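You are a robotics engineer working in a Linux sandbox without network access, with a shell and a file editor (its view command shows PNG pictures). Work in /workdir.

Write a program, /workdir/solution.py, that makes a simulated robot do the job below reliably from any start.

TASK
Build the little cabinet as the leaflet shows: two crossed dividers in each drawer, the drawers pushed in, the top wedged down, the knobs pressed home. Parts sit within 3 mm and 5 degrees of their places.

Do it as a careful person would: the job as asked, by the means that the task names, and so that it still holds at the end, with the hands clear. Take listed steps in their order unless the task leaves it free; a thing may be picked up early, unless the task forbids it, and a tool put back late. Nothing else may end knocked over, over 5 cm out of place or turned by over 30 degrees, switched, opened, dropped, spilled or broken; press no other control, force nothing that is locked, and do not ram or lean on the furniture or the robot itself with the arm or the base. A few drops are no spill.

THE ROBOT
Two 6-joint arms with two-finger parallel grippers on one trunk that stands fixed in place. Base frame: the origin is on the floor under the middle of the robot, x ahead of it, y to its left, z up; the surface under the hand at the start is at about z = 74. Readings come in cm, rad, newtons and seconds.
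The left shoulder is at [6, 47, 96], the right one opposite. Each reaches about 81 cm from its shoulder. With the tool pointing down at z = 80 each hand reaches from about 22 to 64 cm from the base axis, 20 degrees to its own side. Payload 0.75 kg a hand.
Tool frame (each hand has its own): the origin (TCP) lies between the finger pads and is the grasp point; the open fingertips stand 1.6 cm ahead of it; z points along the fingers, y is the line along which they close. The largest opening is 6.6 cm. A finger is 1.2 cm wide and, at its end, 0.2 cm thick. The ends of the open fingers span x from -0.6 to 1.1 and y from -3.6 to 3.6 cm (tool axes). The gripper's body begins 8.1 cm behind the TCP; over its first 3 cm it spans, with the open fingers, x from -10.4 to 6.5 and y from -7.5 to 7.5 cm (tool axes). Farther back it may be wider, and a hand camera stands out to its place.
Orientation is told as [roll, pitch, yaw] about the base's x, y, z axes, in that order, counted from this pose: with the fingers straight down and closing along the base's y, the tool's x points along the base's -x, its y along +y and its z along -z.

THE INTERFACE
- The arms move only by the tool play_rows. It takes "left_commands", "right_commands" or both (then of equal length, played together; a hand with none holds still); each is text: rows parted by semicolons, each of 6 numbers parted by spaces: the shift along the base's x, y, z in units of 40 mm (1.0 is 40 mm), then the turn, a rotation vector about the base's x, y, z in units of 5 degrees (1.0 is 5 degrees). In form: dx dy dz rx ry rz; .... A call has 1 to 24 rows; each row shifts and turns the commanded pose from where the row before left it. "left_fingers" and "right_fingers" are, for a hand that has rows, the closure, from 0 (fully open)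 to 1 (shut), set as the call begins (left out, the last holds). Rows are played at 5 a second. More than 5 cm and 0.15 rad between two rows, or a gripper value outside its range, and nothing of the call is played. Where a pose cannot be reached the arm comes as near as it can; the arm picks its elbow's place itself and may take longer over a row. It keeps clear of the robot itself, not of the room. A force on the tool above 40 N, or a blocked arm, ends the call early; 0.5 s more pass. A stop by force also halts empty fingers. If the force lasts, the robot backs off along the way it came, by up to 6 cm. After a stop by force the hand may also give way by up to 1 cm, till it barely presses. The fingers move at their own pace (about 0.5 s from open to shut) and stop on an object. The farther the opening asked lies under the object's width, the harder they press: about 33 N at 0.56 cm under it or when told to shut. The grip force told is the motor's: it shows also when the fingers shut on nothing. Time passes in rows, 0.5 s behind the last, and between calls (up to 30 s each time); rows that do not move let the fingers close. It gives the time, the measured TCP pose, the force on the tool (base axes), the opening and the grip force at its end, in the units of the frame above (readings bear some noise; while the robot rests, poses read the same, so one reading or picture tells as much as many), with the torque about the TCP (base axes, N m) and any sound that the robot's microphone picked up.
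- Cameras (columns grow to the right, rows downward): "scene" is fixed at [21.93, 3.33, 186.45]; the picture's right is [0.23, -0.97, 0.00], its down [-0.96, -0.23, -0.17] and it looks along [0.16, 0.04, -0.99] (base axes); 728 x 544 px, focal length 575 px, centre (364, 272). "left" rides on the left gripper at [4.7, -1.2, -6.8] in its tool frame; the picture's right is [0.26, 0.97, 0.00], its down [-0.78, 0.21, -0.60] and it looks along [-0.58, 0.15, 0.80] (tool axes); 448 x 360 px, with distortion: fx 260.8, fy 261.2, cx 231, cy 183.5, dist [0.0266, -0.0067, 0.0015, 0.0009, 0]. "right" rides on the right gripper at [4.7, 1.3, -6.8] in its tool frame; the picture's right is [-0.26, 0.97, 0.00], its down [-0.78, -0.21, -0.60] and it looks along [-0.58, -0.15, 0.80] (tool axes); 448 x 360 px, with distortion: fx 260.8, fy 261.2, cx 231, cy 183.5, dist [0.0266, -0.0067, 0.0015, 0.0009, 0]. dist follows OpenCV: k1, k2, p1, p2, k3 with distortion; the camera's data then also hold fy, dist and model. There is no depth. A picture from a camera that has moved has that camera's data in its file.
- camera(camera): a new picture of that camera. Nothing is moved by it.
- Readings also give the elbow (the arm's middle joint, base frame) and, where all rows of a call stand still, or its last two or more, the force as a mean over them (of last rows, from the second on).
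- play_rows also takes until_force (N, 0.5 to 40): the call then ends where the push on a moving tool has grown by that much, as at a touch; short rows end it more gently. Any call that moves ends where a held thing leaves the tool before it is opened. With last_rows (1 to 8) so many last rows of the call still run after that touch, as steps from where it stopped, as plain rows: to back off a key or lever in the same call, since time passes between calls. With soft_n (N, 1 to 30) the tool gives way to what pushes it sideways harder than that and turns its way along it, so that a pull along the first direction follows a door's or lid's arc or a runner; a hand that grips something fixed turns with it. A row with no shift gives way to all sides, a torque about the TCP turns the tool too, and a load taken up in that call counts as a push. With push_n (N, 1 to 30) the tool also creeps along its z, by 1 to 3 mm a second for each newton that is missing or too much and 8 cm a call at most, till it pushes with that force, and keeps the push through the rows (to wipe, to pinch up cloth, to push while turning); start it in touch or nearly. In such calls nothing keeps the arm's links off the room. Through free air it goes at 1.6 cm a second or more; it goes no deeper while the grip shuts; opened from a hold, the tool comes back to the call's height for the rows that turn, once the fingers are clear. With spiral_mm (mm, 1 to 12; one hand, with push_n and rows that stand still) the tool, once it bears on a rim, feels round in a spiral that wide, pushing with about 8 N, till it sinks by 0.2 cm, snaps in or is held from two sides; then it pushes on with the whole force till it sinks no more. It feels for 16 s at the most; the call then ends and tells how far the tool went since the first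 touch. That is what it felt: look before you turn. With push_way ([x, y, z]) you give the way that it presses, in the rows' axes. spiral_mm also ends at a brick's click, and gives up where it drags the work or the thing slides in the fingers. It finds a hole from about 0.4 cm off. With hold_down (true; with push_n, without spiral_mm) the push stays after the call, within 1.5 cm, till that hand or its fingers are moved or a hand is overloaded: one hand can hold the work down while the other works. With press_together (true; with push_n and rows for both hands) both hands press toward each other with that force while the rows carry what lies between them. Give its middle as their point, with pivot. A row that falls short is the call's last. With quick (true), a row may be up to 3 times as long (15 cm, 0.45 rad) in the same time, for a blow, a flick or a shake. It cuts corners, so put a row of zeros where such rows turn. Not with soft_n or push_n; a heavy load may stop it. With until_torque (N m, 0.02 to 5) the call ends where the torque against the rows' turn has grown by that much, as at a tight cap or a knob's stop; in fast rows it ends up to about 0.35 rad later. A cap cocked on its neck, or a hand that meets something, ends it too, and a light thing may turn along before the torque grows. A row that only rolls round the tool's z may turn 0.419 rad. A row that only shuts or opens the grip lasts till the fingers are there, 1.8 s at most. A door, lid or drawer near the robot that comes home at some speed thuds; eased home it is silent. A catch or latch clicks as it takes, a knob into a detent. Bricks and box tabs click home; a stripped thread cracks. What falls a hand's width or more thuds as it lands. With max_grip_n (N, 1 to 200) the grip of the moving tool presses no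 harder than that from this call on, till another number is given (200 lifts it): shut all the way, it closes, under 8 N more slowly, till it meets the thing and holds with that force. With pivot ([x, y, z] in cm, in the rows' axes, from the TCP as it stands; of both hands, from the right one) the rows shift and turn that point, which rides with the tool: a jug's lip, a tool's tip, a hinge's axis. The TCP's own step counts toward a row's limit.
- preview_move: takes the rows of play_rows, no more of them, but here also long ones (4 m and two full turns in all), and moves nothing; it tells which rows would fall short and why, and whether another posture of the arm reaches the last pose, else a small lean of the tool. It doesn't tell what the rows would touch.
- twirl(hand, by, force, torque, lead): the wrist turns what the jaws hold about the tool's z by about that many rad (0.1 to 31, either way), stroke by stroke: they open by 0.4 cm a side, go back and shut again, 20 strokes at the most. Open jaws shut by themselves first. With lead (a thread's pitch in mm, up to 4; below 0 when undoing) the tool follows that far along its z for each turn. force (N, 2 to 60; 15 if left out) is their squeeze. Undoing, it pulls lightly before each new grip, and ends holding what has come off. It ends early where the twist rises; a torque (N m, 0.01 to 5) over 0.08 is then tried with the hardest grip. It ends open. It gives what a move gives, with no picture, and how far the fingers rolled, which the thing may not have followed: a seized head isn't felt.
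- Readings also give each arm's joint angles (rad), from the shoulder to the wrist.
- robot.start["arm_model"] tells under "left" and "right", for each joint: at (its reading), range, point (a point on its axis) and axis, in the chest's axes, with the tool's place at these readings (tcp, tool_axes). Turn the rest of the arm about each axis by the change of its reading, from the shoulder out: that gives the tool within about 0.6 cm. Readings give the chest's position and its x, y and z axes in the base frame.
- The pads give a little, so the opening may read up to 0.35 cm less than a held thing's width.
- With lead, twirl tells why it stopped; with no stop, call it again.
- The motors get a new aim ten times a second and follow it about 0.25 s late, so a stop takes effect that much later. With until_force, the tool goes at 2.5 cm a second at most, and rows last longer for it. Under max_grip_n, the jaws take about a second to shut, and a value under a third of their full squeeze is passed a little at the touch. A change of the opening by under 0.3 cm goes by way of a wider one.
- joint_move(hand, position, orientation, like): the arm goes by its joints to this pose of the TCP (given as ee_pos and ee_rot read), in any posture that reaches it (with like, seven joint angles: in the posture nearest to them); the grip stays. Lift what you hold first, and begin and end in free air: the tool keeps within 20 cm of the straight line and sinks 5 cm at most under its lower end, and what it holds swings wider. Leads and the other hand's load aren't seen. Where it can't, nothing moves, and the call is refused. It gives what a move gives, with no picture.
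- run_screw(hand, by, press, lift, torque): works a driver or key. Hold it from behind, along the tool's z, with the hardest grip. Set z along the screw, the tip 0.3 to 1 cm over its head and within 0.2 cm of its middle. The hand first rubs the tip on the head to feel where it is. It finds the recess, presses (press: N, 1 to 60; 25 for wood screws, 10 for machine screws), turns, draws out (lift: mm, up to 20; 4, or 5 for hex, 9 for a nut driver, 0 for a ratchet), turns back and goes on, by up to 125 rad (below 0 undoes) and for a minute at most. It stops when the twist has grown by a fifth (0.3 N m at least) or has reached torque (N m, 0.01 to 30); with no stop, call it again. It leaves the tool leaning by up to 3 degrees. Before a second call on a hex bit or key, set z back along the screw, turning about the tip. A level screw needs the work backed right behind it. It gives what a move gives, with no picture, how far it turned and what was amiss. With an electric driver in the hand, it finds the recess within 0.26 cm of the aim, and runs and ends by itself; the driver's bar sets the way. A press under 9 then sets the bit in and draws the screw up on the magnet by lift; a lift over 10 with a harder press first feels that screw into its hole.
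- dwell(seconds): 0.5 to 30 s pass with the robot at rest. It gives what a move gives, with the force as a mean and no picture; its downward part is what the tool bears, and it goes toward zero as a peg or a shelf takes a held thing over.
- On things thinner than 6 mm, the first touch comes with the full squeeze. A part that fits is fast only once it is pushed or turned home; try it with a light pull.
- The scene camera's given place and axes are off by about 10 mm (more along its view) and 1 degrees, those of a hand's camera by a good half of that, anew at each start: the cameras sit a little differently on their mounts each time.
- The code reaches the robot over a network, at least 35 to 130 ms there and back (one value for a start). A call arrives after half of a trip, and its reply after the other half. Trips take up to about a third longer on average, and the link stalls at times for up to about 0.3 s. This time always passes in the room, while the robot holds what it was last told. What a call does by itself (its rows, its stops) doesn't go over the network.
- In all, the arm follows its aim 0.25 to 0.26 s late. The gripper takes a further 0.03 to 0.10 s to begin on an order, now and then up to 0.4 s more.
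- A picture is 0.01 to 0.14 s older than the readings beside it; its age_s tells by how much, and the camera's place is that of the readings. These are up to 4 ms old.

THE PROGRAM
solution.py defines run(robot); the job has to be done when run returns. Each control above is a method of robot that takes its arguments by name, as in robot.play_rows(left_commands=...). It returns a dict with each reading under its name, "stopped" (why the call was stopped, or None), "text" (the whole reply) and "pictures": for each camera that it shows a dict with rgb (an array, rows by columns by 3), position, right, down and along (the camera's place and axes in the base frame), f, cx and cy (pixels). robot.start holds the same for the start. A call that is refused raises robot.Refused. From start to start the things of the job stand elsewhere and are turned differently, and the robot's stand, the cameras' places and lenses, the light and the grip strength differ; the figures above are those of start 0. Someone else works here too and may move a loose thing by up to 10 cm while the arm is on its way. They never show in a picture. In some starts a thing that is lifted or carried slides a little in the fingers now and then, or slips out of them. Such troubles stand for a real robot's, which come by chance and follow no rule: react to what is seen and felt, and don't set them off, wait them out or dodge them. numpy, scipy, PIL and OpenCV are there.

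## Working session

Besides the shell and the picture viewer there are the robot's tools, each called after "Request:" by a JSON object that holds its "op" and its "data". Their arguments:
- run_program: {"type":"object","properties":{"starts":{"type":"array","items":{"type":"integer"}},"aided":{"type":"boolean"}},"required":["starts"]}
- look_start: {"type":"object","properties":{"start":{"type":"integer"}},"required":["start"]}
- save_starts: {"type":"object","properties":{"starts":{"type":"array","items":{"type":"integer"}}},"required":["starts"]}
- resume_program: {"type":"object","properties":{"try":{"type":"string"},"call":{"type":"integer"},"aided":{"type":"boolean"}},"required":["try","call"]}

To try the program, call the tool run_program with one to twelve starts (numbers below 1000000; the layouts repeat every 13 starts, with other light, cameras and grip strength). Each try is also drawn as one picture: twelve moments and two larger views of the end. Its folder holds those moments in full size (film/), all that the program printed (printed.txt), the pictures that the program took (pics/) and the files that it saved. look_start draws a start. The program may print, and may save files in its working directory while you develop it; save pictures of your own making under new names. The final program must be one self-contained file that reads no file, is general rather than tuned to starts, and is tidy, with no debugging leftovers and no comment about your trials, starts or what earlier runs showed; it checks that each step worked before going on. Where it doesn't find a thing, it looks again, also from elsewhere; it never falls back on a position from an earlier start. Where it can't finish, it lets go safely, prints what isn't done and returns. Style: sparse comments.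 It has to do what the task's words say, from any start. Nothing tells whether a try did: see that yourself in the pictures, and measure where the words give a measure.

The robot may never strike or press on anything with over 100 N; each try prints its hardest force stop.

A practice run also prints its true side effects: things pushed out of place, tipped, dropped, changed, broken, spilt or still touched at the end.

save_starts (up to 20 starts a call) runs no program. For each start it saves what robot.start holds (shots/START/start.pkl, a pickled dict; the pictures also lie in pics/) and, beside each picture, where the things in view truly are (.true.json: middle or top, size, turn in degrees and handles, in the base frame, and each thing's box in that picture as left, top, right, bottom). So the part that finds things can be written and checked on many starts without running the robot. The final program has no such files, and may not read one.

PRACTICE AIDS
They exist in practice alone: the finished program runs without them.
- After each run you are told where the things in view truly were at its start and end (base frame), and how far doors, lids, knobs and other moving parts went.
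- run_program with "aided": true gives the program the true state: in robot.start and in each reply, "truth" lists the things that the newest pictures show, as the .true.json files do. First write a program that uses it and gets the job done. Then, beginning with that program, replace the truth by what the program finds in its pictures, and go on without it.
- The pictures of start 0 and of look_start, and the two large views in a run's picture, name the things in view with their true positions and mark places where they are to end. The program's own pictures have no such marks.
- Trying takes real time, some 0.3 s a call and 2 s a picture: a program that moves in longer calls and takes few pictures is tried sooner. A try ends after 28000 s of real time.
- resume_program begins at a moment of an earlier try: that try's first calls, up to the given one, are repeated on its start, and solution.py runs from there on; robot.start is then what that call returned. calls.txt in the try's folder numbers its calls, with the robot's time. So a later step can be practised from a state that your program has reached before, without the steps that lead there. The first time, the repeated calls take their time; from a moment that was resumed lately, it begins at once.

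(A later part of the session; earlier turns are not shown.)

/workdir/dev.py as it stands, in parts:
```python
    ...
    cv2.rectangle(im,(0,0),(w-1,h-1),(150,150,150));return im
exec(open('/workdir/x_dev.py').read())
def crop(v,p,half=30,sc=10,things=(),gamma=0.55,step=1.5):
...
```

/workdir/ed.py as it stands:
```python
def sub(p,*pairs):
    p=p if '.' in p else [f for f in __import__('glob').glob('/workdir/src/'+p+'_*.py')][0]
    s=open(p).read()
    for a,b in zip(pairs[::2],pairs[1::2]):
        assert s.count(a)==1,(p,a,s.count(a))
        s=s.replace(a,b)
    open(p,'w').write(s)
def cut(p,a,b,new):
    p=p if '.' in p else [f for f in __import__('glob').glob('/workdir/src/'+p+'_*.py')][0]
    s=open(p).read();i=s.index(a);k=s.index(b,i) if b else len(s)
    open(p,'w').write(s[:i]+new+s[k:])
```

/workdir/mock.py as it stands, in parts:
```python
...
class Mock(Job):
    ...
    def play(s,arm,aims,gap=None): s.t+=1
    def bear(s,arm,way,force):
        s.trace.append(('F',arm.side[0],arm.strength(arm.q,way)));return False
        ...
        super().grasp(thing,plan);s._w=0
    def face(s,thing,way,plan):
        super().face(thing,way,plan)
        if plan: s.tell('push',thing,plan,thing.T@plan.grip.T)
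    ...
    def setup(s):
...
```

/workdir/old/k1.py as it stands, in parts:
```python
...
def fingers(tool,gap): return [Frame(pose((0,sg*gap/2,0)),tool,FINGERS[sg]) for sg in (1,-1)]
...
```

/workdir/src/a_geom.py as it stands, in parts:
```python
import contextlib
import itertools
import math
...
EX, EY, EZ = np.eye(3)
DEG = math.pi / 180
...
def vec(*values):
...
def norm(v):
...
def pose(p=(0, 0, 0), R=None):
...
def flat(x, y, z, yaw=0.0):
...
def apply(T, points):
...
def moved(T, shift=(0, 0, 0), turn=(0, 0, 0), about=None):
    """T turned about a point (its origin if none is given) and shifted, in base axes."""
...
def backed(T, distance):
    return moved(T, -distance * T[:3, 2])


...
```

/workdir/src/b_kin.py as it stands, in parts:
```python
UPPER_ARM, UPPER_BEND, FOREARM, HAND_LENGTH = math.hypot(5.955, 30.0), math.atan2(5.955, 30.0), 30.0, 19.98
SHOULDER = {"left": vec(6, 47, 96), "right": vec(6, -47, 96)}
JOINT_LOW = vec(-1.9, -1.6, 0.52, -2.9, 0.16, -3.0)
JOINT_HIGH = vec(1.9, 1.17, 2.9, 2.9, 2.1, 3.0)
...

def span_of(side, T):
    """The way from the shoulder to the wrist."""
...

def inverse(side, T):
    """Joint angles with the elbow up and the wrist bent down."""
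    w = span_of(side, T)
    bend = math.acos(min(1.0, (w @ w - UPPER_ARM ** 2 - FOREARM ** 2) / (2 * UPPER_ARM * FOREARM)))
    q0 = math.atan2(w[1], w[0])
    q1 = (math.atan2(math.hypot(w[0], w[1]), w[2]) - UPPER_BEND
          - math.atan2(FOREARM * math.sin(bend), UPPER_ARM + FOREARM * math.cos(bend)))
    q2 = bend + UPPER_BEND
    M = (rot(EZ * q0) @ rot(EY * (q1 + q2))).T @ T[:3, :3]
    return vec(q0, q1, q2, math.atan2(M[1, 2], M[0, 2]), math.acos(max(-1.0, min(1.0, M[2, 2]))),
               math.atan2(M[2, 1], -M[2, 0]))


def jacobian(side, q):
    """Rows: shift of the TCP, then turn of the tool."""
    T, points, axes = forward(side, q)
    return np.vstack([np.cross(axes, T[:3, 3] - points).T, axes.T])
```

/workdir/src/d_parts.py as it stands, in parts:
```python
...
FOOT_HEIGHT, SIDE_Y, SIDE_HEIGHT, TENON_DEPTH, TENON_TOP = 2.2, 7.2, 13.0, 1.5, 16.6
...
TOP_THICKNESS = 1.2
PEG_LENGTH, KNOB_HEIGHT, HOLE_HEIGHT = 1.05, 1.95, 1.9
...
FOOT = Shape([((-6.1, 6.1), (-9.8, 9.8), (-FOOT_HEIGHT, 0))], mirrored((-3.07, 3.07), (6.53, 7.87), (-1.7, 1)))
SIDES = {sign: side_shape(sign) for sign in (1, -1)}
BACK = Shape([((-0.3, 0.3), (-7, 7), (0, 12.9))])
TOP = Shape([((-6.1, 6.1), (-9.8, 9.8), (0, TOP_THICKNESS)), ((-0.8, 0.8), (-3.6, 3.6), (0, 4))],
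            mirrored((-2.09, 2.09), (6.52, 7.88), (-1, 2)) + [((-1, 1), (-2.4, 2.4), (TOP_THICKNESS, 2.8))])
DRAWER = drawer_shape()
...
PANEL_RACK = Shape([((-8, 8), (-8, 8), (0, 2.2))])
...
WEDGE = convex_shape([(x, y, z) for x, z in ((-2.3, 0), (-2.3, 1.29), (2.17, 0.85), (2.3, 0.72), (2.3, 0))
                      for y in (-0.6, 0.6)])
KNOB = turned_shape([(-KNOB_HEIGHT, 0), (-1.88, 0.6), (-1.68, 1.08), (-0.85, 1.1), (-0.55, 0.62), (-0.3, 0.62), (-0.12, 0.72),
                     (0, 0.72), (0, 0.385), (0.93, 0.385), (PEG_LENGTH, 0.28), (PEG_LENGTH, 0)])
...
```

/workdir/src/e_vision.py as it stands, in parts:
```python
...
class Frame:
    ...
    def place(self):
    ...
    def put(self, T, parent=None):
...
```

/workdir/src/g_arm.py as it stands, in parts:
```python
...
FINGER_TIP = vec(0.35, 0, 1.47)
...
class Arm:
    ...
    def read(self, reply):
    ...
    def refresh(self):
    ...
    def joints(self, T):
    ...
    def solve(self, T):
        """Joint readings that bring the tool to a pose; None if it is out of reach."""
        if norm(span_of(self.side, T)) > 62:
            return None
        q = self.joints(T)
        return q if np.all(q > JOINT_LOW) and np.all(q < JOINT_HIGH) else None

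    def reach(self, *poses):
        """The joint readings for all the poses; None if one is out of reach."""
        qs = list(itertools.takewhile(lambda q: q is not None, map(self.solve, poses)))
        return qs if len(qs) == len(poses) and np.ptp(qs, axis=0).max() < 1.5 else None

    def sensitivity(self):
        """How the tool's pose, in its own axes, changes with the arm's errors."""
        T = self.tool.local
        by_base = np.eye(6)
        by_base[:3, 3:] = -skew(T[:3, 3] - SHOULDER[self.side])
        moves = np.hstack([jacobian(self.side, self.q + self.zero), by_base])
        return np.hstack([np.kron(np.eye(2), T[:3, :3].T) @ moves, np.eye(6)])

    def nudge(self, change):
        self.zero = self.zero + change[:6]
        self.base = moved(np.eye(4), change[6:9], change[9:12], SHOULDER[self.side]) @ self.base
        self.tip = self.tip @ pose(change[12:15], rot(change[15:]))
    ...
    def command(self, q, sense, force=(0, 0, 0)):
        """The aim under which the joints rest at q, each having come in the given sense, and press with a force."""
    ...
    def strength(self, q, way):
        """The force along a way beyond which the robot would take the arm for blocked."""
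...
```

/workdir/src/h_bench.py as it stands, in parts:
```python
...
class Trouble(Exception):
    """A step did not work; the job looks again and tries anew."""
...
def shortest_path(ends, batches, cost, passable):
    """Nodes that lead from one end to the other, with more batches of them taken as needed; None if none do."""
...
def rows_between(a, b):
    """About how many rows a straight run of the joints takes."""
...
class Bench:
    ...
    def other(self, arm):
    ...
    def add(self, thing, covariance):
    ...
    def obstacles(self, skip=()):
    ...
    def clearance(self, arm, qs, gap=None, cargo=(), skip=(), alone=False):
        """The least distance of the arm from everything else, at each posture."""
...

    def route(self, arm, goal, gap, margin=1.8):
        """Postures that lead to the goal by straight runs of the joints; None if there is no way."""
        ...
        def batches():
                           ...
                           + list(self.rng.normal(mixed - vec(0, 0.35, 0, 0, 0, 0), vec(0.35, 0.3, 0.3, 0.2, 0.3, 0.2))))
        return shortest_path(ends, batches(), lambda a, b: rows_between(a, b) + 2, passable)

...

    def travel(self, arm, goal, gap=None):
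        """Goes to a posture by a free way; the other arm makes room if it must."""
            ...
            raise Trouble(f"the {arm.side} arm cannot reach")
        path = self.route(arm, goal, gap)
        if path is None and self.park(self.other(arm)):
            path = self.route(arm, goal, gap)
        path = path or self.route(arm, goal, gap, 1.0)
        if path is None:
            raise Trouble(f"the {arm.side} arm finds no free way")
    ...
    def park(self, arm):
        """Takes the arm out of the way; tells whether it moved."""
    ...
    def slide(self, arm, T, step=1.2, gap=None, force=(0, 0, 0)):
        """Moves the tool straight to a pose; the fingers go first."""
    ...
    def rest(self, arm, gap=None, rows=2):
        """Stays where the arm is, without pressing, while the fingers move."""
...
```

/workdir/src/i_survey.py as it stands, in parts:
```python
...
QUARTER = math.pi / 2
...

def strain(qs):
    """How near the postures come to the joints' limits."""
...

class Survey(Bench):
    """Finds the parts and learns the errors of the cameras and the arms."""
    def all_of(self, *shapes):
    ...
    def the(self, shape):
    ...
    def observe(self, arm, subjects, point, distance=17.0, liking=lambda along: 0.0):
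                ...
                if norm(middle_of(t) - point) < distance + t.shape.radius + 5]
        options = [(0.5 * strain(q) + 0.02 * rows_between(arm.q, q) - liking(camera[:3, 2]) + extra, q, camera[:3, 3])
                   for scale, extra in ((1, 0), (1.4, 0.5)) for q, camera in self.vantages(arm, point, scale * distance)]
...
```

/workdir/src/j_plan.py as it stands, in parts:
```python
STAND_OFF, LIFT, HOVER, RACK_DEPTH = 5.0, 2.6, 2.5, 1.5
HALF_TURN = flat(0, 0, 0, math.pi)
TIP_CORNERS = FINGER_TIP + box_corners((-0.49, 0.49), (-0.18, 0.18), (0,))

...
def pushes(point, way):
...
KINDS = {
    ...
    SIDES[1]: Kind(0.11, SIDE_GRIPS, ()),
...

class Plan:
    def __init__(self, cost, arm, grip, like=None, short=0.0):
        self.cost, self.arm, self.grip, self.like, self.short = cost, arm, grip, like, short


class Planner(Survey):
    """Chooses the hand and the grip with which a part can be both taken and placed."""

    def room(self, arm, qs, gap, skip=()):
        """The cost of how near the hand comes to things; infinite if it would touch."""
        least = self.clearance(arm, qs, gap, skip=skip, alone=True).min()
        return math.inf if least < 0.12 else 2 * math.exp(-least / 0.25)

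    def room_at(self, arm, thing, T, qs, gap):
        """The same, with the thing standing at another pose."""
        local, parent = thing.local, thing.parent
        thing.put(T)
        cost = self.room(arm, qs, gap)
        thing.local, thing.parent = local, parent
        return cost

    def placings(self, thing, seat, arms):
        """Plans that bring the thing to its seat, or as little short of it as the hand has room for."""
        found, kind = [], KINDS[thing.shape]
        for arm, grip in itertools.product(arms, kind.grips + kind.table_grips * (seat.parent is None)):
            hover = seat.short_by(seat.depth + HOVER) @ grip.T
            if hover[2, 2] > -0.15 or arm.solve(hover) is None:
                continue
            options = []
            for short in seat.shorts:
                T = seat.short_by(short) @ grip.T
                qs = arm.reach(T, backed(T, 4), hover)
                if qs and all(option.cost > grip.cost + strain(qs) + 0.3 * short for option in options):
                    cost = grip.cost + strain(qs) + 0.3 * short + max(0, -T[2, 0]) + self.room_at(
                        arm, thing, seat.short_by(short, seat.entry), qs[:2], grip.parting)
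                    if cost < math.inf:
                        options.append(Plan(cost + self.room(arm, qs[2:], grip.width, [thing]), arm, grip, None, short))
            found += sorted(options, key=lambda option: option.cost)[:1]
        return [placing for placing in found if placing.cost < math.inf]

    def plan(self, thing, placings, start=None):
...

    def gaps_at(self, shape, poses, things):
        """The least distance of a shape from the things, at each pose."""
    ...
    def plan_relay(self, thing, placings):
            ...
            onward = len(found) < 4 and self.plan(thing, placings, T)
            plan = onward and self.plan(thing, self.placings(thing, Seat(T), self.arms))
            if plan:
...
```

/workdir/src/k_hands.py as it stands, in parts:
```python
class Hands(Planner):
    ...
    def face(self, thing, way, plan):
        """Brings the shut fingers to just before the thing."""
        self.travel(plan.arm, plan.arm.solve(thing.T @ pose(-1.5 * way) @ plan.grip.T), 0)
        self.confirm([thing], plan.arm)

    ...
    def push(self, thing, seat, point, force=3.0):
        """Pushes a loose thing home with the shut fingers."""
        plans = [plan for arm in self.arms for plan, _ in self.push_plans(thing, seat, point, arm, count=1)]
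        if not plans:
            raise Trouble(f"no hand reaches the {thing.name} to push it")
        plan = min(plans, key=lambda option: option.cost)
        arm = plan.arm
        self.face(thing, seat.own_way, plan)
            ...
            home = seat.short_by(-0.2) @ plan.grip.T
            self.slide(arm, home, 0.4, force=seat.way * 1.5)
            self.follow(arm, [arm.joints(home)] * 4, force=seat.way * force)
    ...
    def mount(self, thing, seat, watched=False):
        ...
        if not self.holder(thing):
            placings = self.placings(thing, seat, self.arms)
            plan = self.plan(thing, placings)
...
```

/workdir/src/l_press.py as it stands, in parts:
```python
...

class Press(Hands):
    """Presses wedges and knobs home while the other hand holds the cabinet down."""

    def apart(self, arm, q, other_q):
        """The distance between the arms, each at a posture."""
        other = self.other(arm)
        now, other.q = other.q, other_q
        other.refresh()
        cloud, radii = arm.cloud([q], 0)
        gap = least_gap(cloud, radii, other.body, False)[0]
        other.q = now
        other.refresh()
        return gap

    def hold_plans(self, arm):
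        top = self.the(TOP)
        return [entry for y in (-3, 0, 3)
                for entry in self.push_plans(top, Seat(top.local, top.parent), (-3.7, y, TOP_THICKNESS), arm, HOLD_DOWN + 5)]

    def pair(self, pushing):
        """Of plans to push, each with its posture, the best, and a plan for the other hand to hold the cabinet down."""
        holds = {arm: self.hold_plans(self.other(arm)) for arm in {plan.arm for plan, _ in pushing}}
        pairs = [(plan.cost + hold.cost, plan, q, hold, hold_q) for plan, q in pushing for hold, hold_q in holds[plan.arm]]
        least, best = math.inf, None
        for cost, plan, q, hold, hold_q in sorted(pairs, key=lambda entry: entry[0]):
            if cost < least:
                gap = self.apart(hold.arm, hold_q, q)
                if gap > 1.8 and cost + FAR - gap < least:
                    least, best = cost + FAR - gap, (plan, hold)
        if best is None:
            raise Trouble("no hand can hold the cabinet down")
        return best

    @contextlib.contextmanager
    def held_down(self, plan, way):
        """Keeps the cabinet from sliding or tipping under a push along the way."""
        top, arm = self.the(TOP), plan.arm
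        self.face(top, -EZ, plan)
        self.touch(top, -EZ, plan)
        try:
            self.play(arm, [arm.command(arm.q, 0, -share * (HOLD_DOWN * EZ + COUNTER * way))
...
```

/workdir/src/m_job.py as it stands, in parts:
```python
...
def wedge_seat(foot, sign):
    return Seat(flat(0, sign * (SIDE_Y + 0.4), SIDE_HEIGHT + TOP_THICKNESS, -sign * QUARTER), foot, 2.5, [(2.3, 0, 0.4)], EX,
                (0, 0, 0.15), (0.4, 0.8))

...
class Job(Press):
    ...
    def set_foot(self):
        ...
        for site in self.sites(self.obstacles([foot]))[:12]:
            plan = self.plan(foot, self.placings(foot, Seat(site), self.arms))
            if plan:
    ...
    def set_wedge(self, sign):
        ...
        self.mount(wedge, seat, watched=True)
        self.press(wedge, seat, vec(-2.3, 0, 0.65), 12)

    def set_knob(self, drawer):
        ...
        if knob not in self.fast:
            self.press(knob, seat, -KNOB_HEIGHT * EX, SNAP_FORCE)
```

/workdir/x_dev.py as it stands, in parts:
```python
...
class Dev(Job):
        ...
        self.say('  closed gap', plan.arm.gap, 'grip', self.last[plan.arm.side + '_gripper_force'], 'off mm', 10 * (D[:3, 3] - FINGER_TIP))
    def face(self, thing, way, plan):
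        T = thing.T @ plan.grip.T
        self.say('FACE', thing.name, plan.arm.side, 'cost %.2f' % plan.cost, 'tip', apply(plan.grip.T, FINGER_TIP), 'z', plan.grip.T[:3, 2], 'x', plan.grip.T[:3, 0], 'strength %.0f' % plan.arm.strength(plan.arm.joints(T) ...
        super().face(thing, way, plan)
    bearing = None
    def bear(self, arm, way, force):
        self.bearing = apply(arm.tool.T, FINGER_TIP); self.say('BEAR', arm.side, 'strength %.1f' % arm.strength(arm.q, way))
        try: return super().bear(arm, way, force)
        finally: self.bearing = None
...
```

View /workdir/v/a.png

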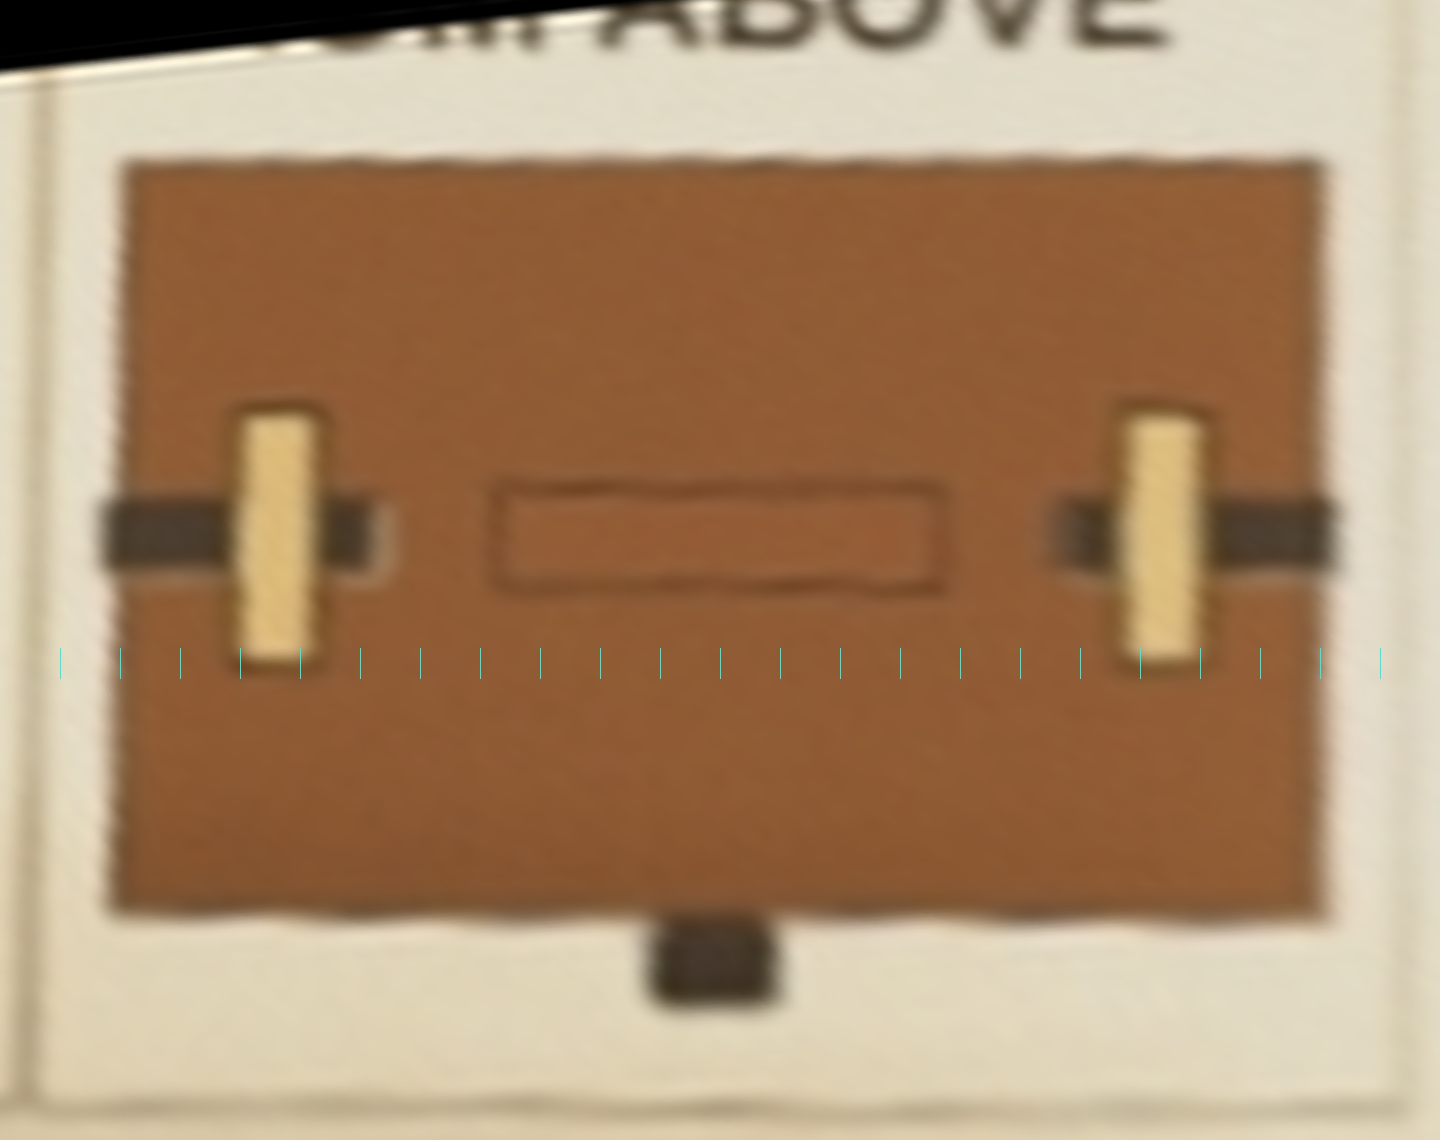

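```bash
cd /workdir && python3 - <<'E'
from ed import *
cut('b','def span_of','def jacobian','''def inverse(side, T):
    """Joint angles, for one pose or for many, with the elbow up and the wrist bent down."""
    x, y, z = np.moveaxis(T[..., :3, 3] - HAND_LENGTH * T[..., :3, 2] - SHOULDER[side], -1, 0)
    bend = np.arccos(np.clip((x * x + y * y + z * z - UPPER_ARM ** 2 - FOREARM ** 2) / (2 * UPPER_ARM * FOREARM), -1, 1))
    q0, q2 = np.arctan2(y, x), bend + UPPER_BEND
    q1 = (np.arctan2(np.hypot(x, y), z) - UPPER_BEND
          - np.arctan2(FOREARM * np.sin(bend), UPPER_ARM + FOREARM * np.cos(bend)))
    c0, s0, c, s = np.cos(q0), np.sin(q0), np.cos(q1 + q2), np.sin(q1 + q2)
    M = np.stack([c0 * c, s0 * c, -s, -s0, c0, 0 * c, c0 * s, s0 * s, c], -1).reshape(*q0.shape, 3, 3) @ T[..., :3, :3]
    return np.stack([q0, q1, q2, np.arctan2(M[..., 1, 2], M[..., 0, 2]), np.arccos(np.clip(M[..., 2, 2], -1, 1)),
                     np.arctan2(M[..., 2, 1], -M[..., 2, 0])], -1)


def strain(qs):
    """How near a run of postures, or each of many runs, comes to the joints' limits; infinite if it passes them."""
    margins = np.minimum(qs - JOINT_LOW, JOINT_HIGH - qs)
    possible = (margins.min((-2, -1)) > 0) & (np.ptp(qs, axis=-2).max(-1) < 1.5)
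    return np.where(possible, np.exp(-np.abs(margins) / 0.12).sum(-1).max(-1), math.inf)


''')
sub('a','    return moved(T, -distance * T[:3, 2])','    return T @ pose(-distance * EZ)')
cut('i','def strain(qs)','class Survey','')
sub('i','0.5 * strain(q) +','0.5 * strain(q[None]) +')
cut('g','        if norm(span_of','    def sensitivity','''        q = self.joints(T)
        return q if np.all(q > JOINT_LOW) and np.all(q < JOINT_HIGH) else None

    def reach(self, *poses):
        """For arrays of poses that follow one another: the runs of joint readings, and the strain of each run."""
        qs = self.joints(np.stack(np.broadcast_arrays(*poses), -3))
        return qs, strain(qs)

    @contextlib.contextmanager
    def imagined(self, q):
        now, self.q = self.q, q
        self.refresh()
        try:
            yield
        finally:
            self.q = now
            self.refresh()

''')
cut('j','class Plan:','    def gaps_at','''class Plan:
    def __init__(self, cost, arm, grip, like=None, short=0.0):
        self.cost, self.arm, self.grip, self.like, self.short = cost, arm, grip, like, short


def cheapest(bounds, surcharge, tries=2000):
    """The index of the least cost, and that cost, given lower bounds and a function that tells the rest."""
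    best, least = None, math.inf
    for index in zip(*np.unravel_index(np.argsort(bounds, axis=None)[:tries], bounds.shape)):
        if bounds[index] >= least:
            break
        cost = bounds[index] + surcharge(*index)
        if cost < least:
            best, least = index, float(cost)
    return best, least


@contextlib.contextmanager
def imagined(*moves):
    """Lets things stand for a while at other poses, each given with what it would ride on."""
    before = [(thing, thing.local, thing.parent) for thing, _, _ in moves]
    for thing, T, parent in moves:
        thing.put(T, parent)
    try:
        yield
    finally:
        for thing, local, parent in before:
            thing.local, thing.parent = local, parent


class Planner(Survey):
    """Chooses the hand and the grip with which a part can be both taken and placed."""

    def room(self, arm, qs, gap, skip=(), alone=True):
        """The cost of how near the hand comes to things; infinite if it would touch."""
        least = self.clearance(arm, qs, gap, skip=skip, alone=alone).min()
        return math.inf if least < 0.12 else 2 * math.exp(-least / 0.25)

    def room_at(self, arm, thing, T, qs, gap):
        """The same, with the thing standing at another pose."""
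        with imagined((thing, T, None)):
            return self.room(arm, qs, gap)

    def placings(self, thing, seat):
        """The grips; by hand, grip and shortfall, a lower bound of what bringing the thing to its seat costs; and the rest."""
        kind = KINDS[thing.shape]
        grips = kind.grips + kind.table_grips * (seat.parent is None)
        tools = np.array([grip.T for grip in grips])[:, None]
        ends, hover = np.array([seat.short_by(short) for short in seat.shorts]) @ tools, seat.short_by(seat.depth + HOVER) @ tools
        qs, strains = zip(*[arm.reach(ends, backed(ends, 4), hover) for arm in self.arms])
        bounds = (np.array(strains) + [[grip.cost] for grip in grips] + 0.5 * np.array(seat.shorts)
                  + np.maximum(0, -ends[..., 2, 0]) + np.where(hover[..., 2, 2] > -0.15, math.inf, 0))

        @functools.cache
        def surcharge(a, g, s):
            arm, run = self.arms[a], qs[a][g, s]
            cost = self.room_at(arm, thing, seat.short_by(seat.shorts[s], seat.entry), run[:2], grips[g].parting)
            if cost < math.inf:
                cost += self.room(arm, run[2:], grips[g].width, [thing])
            return cost + (0.15 * max(0, SNAP_FORCE - arm.strength(run[0], seat.way)) if seat.tight else 0)
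        return grips, seat.shorts, bounds, surcharge

    def plan(self, thing, placings, start=None):
        """The best of the placings for which the thing can also be taken from its start; None if there is none."""
        (grips, shorts, put_bounds, put_surcharge), likes = placings, KINDS[thing.shape].likes
        start = thing.T if start is None else start
        tools = start @ np.array(likes) @ np.array([grip.T for grip in grips])[:, None]
        qs, strains = map(np.array, zip(*[arm.reach(tools, backed(tools, STAND_OFF), pose(LIFT * EZ) @ tools)
                                          for arm in self.arms]))
        bounds = strains + 0.03 * np.abs(qs[..., 0, 5]) + np.where(tools[..., 2, 2] > -0.15, math.inf, 0.3 * (1 + tools[..., 2, 2]))

        @functools.cache
        def take_surcharge(a, g, k):
            return self.room_at(self.arms[a], thing, start, qs[a, g, k, :2], grips[g].opening)

        def surcharge(a, g, s, k):
            cost = put_surcharge(a, g, s)
            return cost + take_surcharge(a, g, k) if cost < math.inf else cost
        index, cost = cheapest(put_bounds[..., None] + bounds[:, :, None], surcharge)
        return index and Plan(cost, self.arms[index[0]], grips[index[1]], likes[index[3]], shorts[index[2]])

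    def plan_push(self, thing, seat, points, arms, force=0.0, alone=True):
        """The hand and its pose for pushing the thing home, at one of the points; None if there is none."""
        grips = [grip for point in points for grip in pushes(point, seat.own_way)]
        tools = np.array([grip.T for grip in grips])
        qs, strains = map(np.array, zip(*[arm.reach(seat.short_by(0.5) @ tools, thing.T @ pose(-1.5 * seat.own_way) @ tools,
                                                    seat.short_by(-0.3) @ tools) for arm in arms]))

        def surcharge(a, g):
            arm, run = arms[a], qs[a, g]
            cost = self.room(arm, run[1:2], 0, alone=alone)
            if cost < math.inf:
                cost += self.room_at(arm, thing, seat.T, run[:1], 0) + self.room(arm, run[2:], 0, [thing], alone)
            return cost + 0.01 * rows_between(arm.q, run[1]) + 0.3 * max(0, force - arm.strength(run[2], seat.way))
        index, cost = cheapest(strains + [grip.cost for grip in grips], surcharge, 500)
        return index and Plan(cost, arms[index[0]], grips[index[1]])

''')
sub('j','self.placings(thing, Seat(T), self.arms)','self.placings(thing, Seat(T))','STAND_OFF, LIFT, HOVER, RACK_DEPTH = 5.0, 2.6, 2.5, 1.5\n','STAND_OFF, LIFT, HOVER, RACK_DEPTH = 5.0, 2.6, 2.5, 1.5\nHOLD_DOWN, COUNTER, SNAP_FORCE = 23.0, 4.5, 24.0\n')
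sub('a','import itertools','import functools\nimport itertools')
sub('k','self.placings(thing, seat, self.arms)','self.placings(thing, seat)','''        plans = [plan for arm in self.arms for plan, _ in self.push_plans(thing, seat, point, arm, count=1)]
        if not plans:
            raise Trouble(f"no hand reaches the {thing.name} to push it")
        plan = min(plans, key=lambda option: option.cost)
''','''        plan = self.plan_push(thing, seat, [point], self.arms)
        if plan is None:
            raise Trouble(f"no hand reaches the {thing.name} to push it")
''','self.slide(arm, home, 0.4, force=seat.way * 1.5)','self.slide(arm, home, 0.4, force=seat.way * force / 2)')
open('src/l_press.py','w').write('''class Press(Hands):
    """Presses the knobs home while the other hand holds the cabinet down."""

    def plan_hold(self, arm):
        top = self.the(TOP)
        plan = self.plan_push(top, Seat(top.local, top.parent), [top.local[:3, :3].T @ vec(-3.7, y, TOP_THICKNESS) for y in (-3, 0, 3)],
                              [arm], HOLD_DOWN + 5, alone=False)
        if plan is None:
            raise Trouble("no hand can hold the cabinet down")
        return plan

    @contextlib.contextmanager
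    def held_down(self, arm, way):
        """Keeps the cabinet from sliding or tipping under a push along the way."""
        top, plan = self.the(TOP), self.plan_hold(arm)
        self.face(top, -EZ, plan)
        self.touch(top, -EZ, plan)
        try:
            self.play(arm, [arm.command(arm.q, 0, -share * (HOLD_DOWN * EZ + COUNTER * way))
                            for share in (0.2, 0.4, 0.6, 0.8, 1, 1, 1)])
            yield
        finally:
            self.withdraw(arm, -EZ)

    def bear(self, arm, thing, way):
        """Presses ever harder, as far as the arm can, till the thing snaps home."""
        start, aside, snaps = arm.tool.T, np.zeros(3), self.snaps
        try:
            for force in np.linspace(5, min(SNAP_FORCE, arm.strength(arm.q, way)), 7):
                off = apply(arm.tool.T, FINGER_TIP) - apply(start, FINGER_TIP)
                ahead = way * np.clip(off @ way, 0, 1.2)
                aside -= 4 * (off - way * (off @ way))
                self.play(arm, [arm.command(arm.joints(moved(start, ahead)), 0, force * way + aside)] * 3)
                if self.snaps > snaps:
                    break
        finally:
            self.rest(arm, rows=3)
            if self.snaps > snaps:
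                self.fast.add(thing)

    def drive(self, arm, seat, eyes, short=0.0):
        if seat.tight:
            with self.held_down(self.other(arm), seat.way):
                self.bear(arm, arm.held, seat.way)
        else:
            super().drive(arm, seat, eyes, short)

    def press(self, thing, seat, point):
        """Presses a tight thing home with the shut fingers."""
        plan = self.plan_push(thing, seat, [point], self.arms, SNAP_FORCE)
        if plan is None:
            raise Trouble(f"no hand reaches the {thing.name} to press it")
        arm = plan.arm
        self.face(thing, seat.own_way, plan)
        with self.held_down(self.other(arm), seat.way):
            self.touch(thing, seat.own_way, plan)
            try:
                self.bear(arm, thing, seat.way)
                self.note_push(thing, seat, point, plan)
            finally:
                self.withdraw(arm, seat.way)
        self.confirm([thing], arm)
''')
sub('m','self.placings(foot, Seat(site), self.arms)','self.placings(foot, Seat(site))',
'''(SIDE_Y + 0.4), SIDE_HEIGHT + TOP_THICKNESS, -sign * QUARTER), foot, 2.5, [(2.3, 0, 0.4)], EX,
                (0, 0, 0.15), (0.4, 0.8))''','''(SIDE_Y + 0.3), SIDE_HEIGHT + TOP_THICKNESS, -sign * QUARTER), foot, 2.6, [(2.3, 0, 0.4)], EX,
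                (0, 0, 0.15), (0.0, 1.2))''',
'''        self.press(wedge, seat, vec(-2.3, 0, 0.65), 12)''','''        if norm(wedge.place - seat.place) > 0.3:
            self.push(wedge, seat, vec(-2.3, 0, 0.65), 1.5)''','-KNOB_HEIGHT * EX, SNAP_FORCE)','-KNOB_HEIGHT * EX)')
sub('x_dev.py','def bear(self, arm, way, force):','def bear(self, arm, thing, way):','super().bear(arm, way, force)','super().bear(arm, thing, way)')
sub('mock.py','def bear(s,arm,way,force):','def bear(s,arm,thing,way):')
E
grep -n "span_of\|\.reach(" src/*.py | grep -v "j_plan"; python3 - <<'E'
import cProfile,pstats,sys
sys.argv=['mock.py','2','-q']
cProfile.run("exec(open('/workdir/mock.py').read())",'/tmp/p')
pstats.Stats('/tmp/p').sort_stats('cumtime').print_stats(22)
E
```

```text
2 site [42.  6.] 0 sim 827 cpu 73 foot:l1.2 lefts:r1.4 right:r0.6 back:r3.5 longd:l0.9 short:l0.8 longd:l0.8 short:l0.8 longd:l1.2 short:l1.1 drawe:l2.9 pushd:l2.0 drawe:l1.6 pushd:l0.8 drawe:l0.5 top:r0.8 wedge:r2.3 wedge:l1.8 wedge:l3.7 wedge:r1.6 knob:r2.7 pusht:l0.4 F:r17.4 pushk:l1.7 pusht:r0.6 F:l22.8 knob:r2.6 pusht:l0.5 F:r17.1 pushk:l1.3 pusht:r0.6 F:l22.9 knob:r1.8 pusht:l0.7 F:r16.7 pushk:l1.2 pusht:r0.8 F:l22.8
Tue Dec 22 23:56:28 2026    /tmp/p

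         18336934 function calls (17783485 primitive calls) in 75.542 seconds

   Ordered by: cumulative time
   List reduced from 2621 to 22 due to restriction <22>

   ncalls  tottime  percall  cumtime  percall filename:lineno(function)
    433/1    0.025    0.000   75.545   75.545 {built-in method builtins.exec}
        1    0.000    0.000   75.545   75.545 <string>:1(<module>)
       18    0.001    0.000   57.375    3.188 /workdir/src/k_hands.py:266(mount)
    11562    0.186    0.000   52.608    0.005 /workdir/src/h_bench.py:152(clearance)
       88    0.007    0.000   45.585    0.518 /workdir/src/h_bench.py:158(route)
       77    0.562    0.007   45.016    0.585 /workdir/src/h_bench.py:28(shortest_path)
        3    0.000    0.000   42.063   14.021 <string>:63(<lambda>)
        3    0.000    0.000   42.063   14.021 /workdir/src/m_job.py:106(set_knob)
       53    0.001    0.000   41.316    0.780 /workdir/src/h_bench.py:237(travel)
       18    0.001    0.000   41.112    2.284 /workdir/src/k_hands.py:231(insert)
     3776    0.266    0.000   40.767    0.011 /workdir/src/h_bench.py:167(free)
    18559   17.500    0.001   40.497    0.002 /workdir/src/h_bench.py:9(least_gap)
     2497    0.045    0.000   39.869    0.016 /workdir/src/h_bench.py:173(passable)
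     2535    0.010    0.000   39.585    0.016 {built-in method builtins.all}
     6201    0.034    0.000   39.581    0.006 /workdir/src/h_bench.py:175(<genexpr>)
       18    0.002    0.000   33.419    1.857 /workdir/src/k_hands.py:119(approach)
      152    0.029    0.000   18.126    0.119 /workdir/src/j_plan.py:88(cheapest)
     6846    0.042    0.000   16.273    0.002 /workdir/src/j_plan.py:116(room)
   101946    4.818    0.000   15.130    0.000 /workdir/src/b_kin.py:7(forward)
    11562    1.446    0.000   13.877    0.001 /workdir/src/g_arm.py:101(cloud)
        3    0.000    0.000   12.088    4.029 /workdir/src/l_press.py:48(press)
       11    0.008    0.001   11.357    1.032 /workdir/src/j_plan.py:164(plan_push)
```

```bash
cd /workdir && python3 - <<'E'
from ed import *
sub('l','[top.local[:3, :3].T @ vec(-3.7, y, TOP_THICKNESS) for y in (-3, 0, 3)]','[vec(-3.7, y, TOP_THICKNESS) for y in (-3, 0, 3)]','self.face(top, -EZ, plan)','self.face(top, -EZ, plan, False)')
sub('k','def face(self, thing, way, plan):','def face(self, thing, way, plan, make_room=True):','@ plan.grip.T), 0)\n        self.confirm([thing], plan.arm)','@ plan.grip.T), 0, make_room)\n        self.confirm([thing], plan.arm)')
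sub('h','def route(self, arm, goal, gap, margin=1.8):','def route(self, arm, goal, gap, margin=1.8, effort=7):','shortest_path(ends, batches(), lambda','shortest_path(ends, itertools.islice(batches(), effort), lambda',
'def travel(self, arm, goal, gap=None):','def travel(self, arm, goal, gap=None, make_room=True):','''        path = self.route(arm, goal, gap)
        if path is None and self.park(self.other(arm)):
            path = self.route(arm, goal, gap)
        path = path or self.route(arm, goal, gap, 1.0)
''','''        path = self.route(arm, goal, gap, effort=2)
        if path is None and make_room:
            self.park(self.other(arm))
        path = path or self.route(arm, goal, gap, effort=5) or self.route(arm, goal, gap, 1.0)
''')
sub('x_dev.py','def face(self, thing, way, plan):','def face(self, thing, way, plan, *a):','super().face(thing, way, plan)','super().face(thing, way, plan, *a)')
sub('mock.py','def face(s,thing,way,plan):','def face(s,thing,way,plan,*a):','super().face(thing,way,plan)','super().face(thing,way,plan,*a)')
E
cat > e2.py <<'E'
exec(open('/workdir/mock.py').read().split("if __name__")[0])
Mock.verbose=False
def sitecost(m,site):
    foot=m.the(FOOT);out=[]
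    def c(p): return p.cost if p else 99
    def only(thing,seat):
        g,s,b,f=m.placings(thing,seat);return min(99,cheapest(b,f)[1])
    D=sorted(m.all_of(DRAWER),key=lambda d:d.place[0])
    with contextlib.ExitStack() as st:
        out.append(c(m.plan(foot,m.placings(foot,Seat(site)))))
        st.enter_context(imagined((foot,site,None)))
        for thing,seat in [(m.the(SIDES[1]),side_seat(foot,1)),(m.the(SIDES[-1]),side_seat(foot,-1)),(m.the(BACK),back_seat(foot))]+[(D[k],drawer_seat(foot,k)) for k in range(3)]+[(m.the(TOP),top_seat(foot))]:
            out.append(c(m.plan(thing,m.placings(thing,seat))));st.enter_context(imagined((thing,seat.T,foot)))
        for s in(1,-1): out.append(only(m.all_of(WEDGE)[0],wedge_seat(foot,s)))
        for k in (0,2): out.append(only(m.all_of(KNOB)[0],knob_seat(D[k])))
        for k in (0,2):
            kn=m.all_of(KNOB)[0];s=knob_seat(D[k])
            with imagined((kn,s.short_by(0.4),D[k])): out.append(c(m.plan_push(kn,s,[-KNOB_HEIGHT*EX],m.arms,SNAP_FORCE)))
    return out
n=int(sys.argv[1]);m=Mock(n);m.setup();print('rack',m.the(PANEL_RACK).place[:2],'   foot sL sR back d0 d1 d2 top w+ w- k0 k2 p0 p2')
foot=m.the(FOOT)
for x,y,a in itertools.product((38,43,48),(-2,3,8),(-20,0,20)):
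    T=flat(x,y,76.2,a*DEG);g=m.gaps_at(BUILDING_ROOM,[T],m.obstacles([foot]))[0];t=time.time()
    if g>0.3: o=sitecost(m,T);print(x,y,a,'gap %.1f'%g,' '.join('%4.1f'%v for v in o),'sum %.1f'%sum(o),'%.1fs'%(time.time()-t),flush=True)
E
(python3 e2.py 0 > /tmp/a0 &  python3 e2.py 4 > /tmp/a4; wait); cat /tmp/a0 /tmp/a4
```

```text
rack [ 51.3 -13.5]    foot sL sR back d0 d1 d2 top w+ w- k0 k2 p0 p2
48 8 20 gap 0.4  1.4  1.8  3.9 99.0  3.0  1.4  0.5  0.9  0.7 99.0  0.7  0.4  1.1  0.8 sum 214.6 1.2s
rack [ 51.3 -13.5]    foot sL sR back d0 d1 d2 top w+ w- k0 k2 p0 p2
38 8 -20 gap 0.5  1.2  1.4  0.7  2.2  2.9  1.4  0.5  1.0  0.7  0.9 99.0  0.4 99.0  0.9 sum 212.3 2.1s
38 8 0 gap 2.0  1.2  1.3  0.6  3.0 99.0  1.4  0.5  0.8  0.7  0.8 99.0  0.4 99.0  0.9 sum 308.7 2.0s
38 8 20 gap 0.5  1.2  1.8  0.7 99.0  2.9  1.4  0.5  1.1  0.8  0.8 99.0  0.6 99.0  1.2 sum 310.0 1.6s
43 8 -20 gap 1.2  1.3  1.8  0.8  2.9  2.8  1.4  0.5  1.0  0.7  0.8  1.2  0.4  1.3  0.8 sum 17.7 1.9s
43 8 0 gap 2.9  1.2  1.8  0.7 99.0  2.8  1.4  0.5  1.1  0.7  0.8  1.2  0.4  1.1  0.9 sum 113.5 2.5s
43 8 20 gap 0.4  1.2  1.8  1.1 99.0  2.9  1.4  0.5  1.3  0.8  0.9  1.4  0.5  1.1  0.9 sum 114.7 1.8s
```

```bash
cd /workdir && cat > e3.py <<'E'
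exec(open('/workdir/e2.py').read().split("n=int(sys.argv")[0])
ims=[]
for n in map(int,sys.argv[1:]):
    m=Mock(n);m.setup();foot=m.the(FOOT);back=m.the(BACK)
    places=[(x,y,a) for x in range(36,56) for y in range(-8,16) for a in range(-30,31,10)]
    P=[flat(x,y,76.2,a*DEG) for x,y,a in places];g=m.gaps_at(BUILDING_ROOM,P,m.obstacles([foot]))
    free=[(p,T,gg) for p,T,gg in zip(places,P,g) if gg>0.3]
    ok=[]
    for p,T,gg in free:
        with imagined((foot,T,None)):
            b=m.placings(back,back_seat(foot))[2]
            gr=KINDS[BACK].grips;fine=np.array([abs(x.T[2,2])>0.6 for x in gr])
            if np.isfinite(b[1][fine]).any(): ok.append((p,T,gg))
    rng=np.random.default_rng(0);good=[];why=np.zeros(14,int)
    pick=[ok[i] for i in rng.permutation(len(ok))[:14]]
    for p,T,gg in pick:
        o=sitecost(m,T);why+=np.array(o)>50
        if max(o)<50: good.append('%s:%.0f'%(p,sum(o)))
    A=np.array([p for p,_,_ in free]) if free else np.zeros((1,3))
    print(n,'rack',m.the(PANEL_RACK).place[:2],'free',len(free),A.min(0),A.max(0),'backIK',len(ok),'why',why,' '.join(good).replace(', ',','),flush=True)
E
(python3 e3.py 0 1 2 3 4 5 6 > /tmp/a0 &  python3 e3.py 7 8 9 10 11 12 > /tmp/a4; wait); cat /tmp/a0 /tmp/a4
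```

```text
0 rack [ 51.3 -13.5] free 18 [ 44   6 -10] [55 10 30] backIK 1 why [0 0 0 0 0 0 0 0 0 0 0 0 0 0] (45,8,-10):18
1 rack [ 56.3 -18.5] free 42 [ 37   0 -10] [55  3 20] backIK 15 why [0 2 0 2 2 0 0 0 0 0 2 0 2 0] (42,2,-10):16 (48,2,-10):18 (43,2,-10):16 (46,2,-10):17 (44,2,-10):16 (49,2,-10):18 (45,2,-10):16 (47,2,0):22 (47,2,-10):18
2 rack [ 51.3 -13.5] free 157 [ 37   5 -20] [54  9 30] backIK 62 why [0 0 0 2 3 0 0 0 0 0 8 0 8 0] (42,8,0):20 (41,7,0):20 (44,7,-10):18 (46,7,-10):18 (43,6,0):19
3 rack [ 51.3 -18.5] free 359 [ 37   0 -20] [55  7 30] backIK 151 why [0 2 0 2 0 0 0 1 1 0 1 0 0 0] (43,2,-10):16 (47,3,-10):17 (44,3,0):20 (47,4,-10):18 (42,5,-10):16 (45,4,-10):17 (44,5,0):20 (45,3,-20):16 (47,2,-10):17 (41,4,0):20 (42,6,0):20
4 rack [ 51.3 -13.5] free 149 [ 37   6 -30] [47 10 30] backIK 101 why [0 0 0 3 3 0 0 0 0 0 5 0 5 0] (44,7,-10):18 (40,7,-30):18 (41,7,0):20 (43,10,-10):19 (42,8,-20):17 (44,6,0):20
5 rack [ 51.3 -13.5] free 193 [ 37   5 -30] [49 10 30] backIK 110 why [0 0 0 2 2 0 0 0 0 0 8 0 6 0] (47,8,-20):18 (43,10,-10):19 (44,8,-10):18 (43,9,-10):18
6 rack [ 46.3 -18.5] free 101 [ 40   0 -20] [55  7 30] backIK 21 why [ 2  1  0  3 14  0  0  0  2  0  1  0  1  0] 
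7 rack [ 56.3 -18.5] free 501 [ 37  -2 -30] [55  6 30] backIK 259 why [0 0 0 2 1 0 0 0 0 0 5 0 3 0] (41,0,-10):17 (42,3,-20):15 (40,2,-30):18 (41,1,-10):17 (48,0,0):23 (47,2,-10):17 (45,3,-20):16 (46,5,-10):18
8 rack [ 46.3 -18.5] free 16 [ 38   0 -10] [55  5 20] backIK 8 why [1 0 0 1 0 0 0 0 0 0 2 0 2 0] (44,0,0):21 (46,0,0):22 (45,0,0):21 (48,0,0):23 (47,0,0):22
9 rack [ 46.3 -18.5] free 323 [ 37   0 -20] [55  6 30] backIK 176 why [ 0  0  0  4 14  0  0  0  0  0  2  0  2  0] 
10 rack [ 51.3 -13.5] free 156 [ 37   5 -20] [55 11 30] backIK 26 why [0 0 0 9 3 0 0 0 0 0 6 0 6 0] 
11 rack [51.3 -8.5] free 152 [ 37  10 -30] [45 15 30] backIK 61 why [ 0  0  0  6  3  0  0  0  0  0 11  0  9  0] (42,14,-20):19
12 rack [56.3 -8.5] free 43 [ 37  10 -20] [55 14 10] backIK 14 why [0 0 0 6 2 0 0 3 0 0 9 0 7 0] (43,12,-20):21 (42,12,-20):20
```

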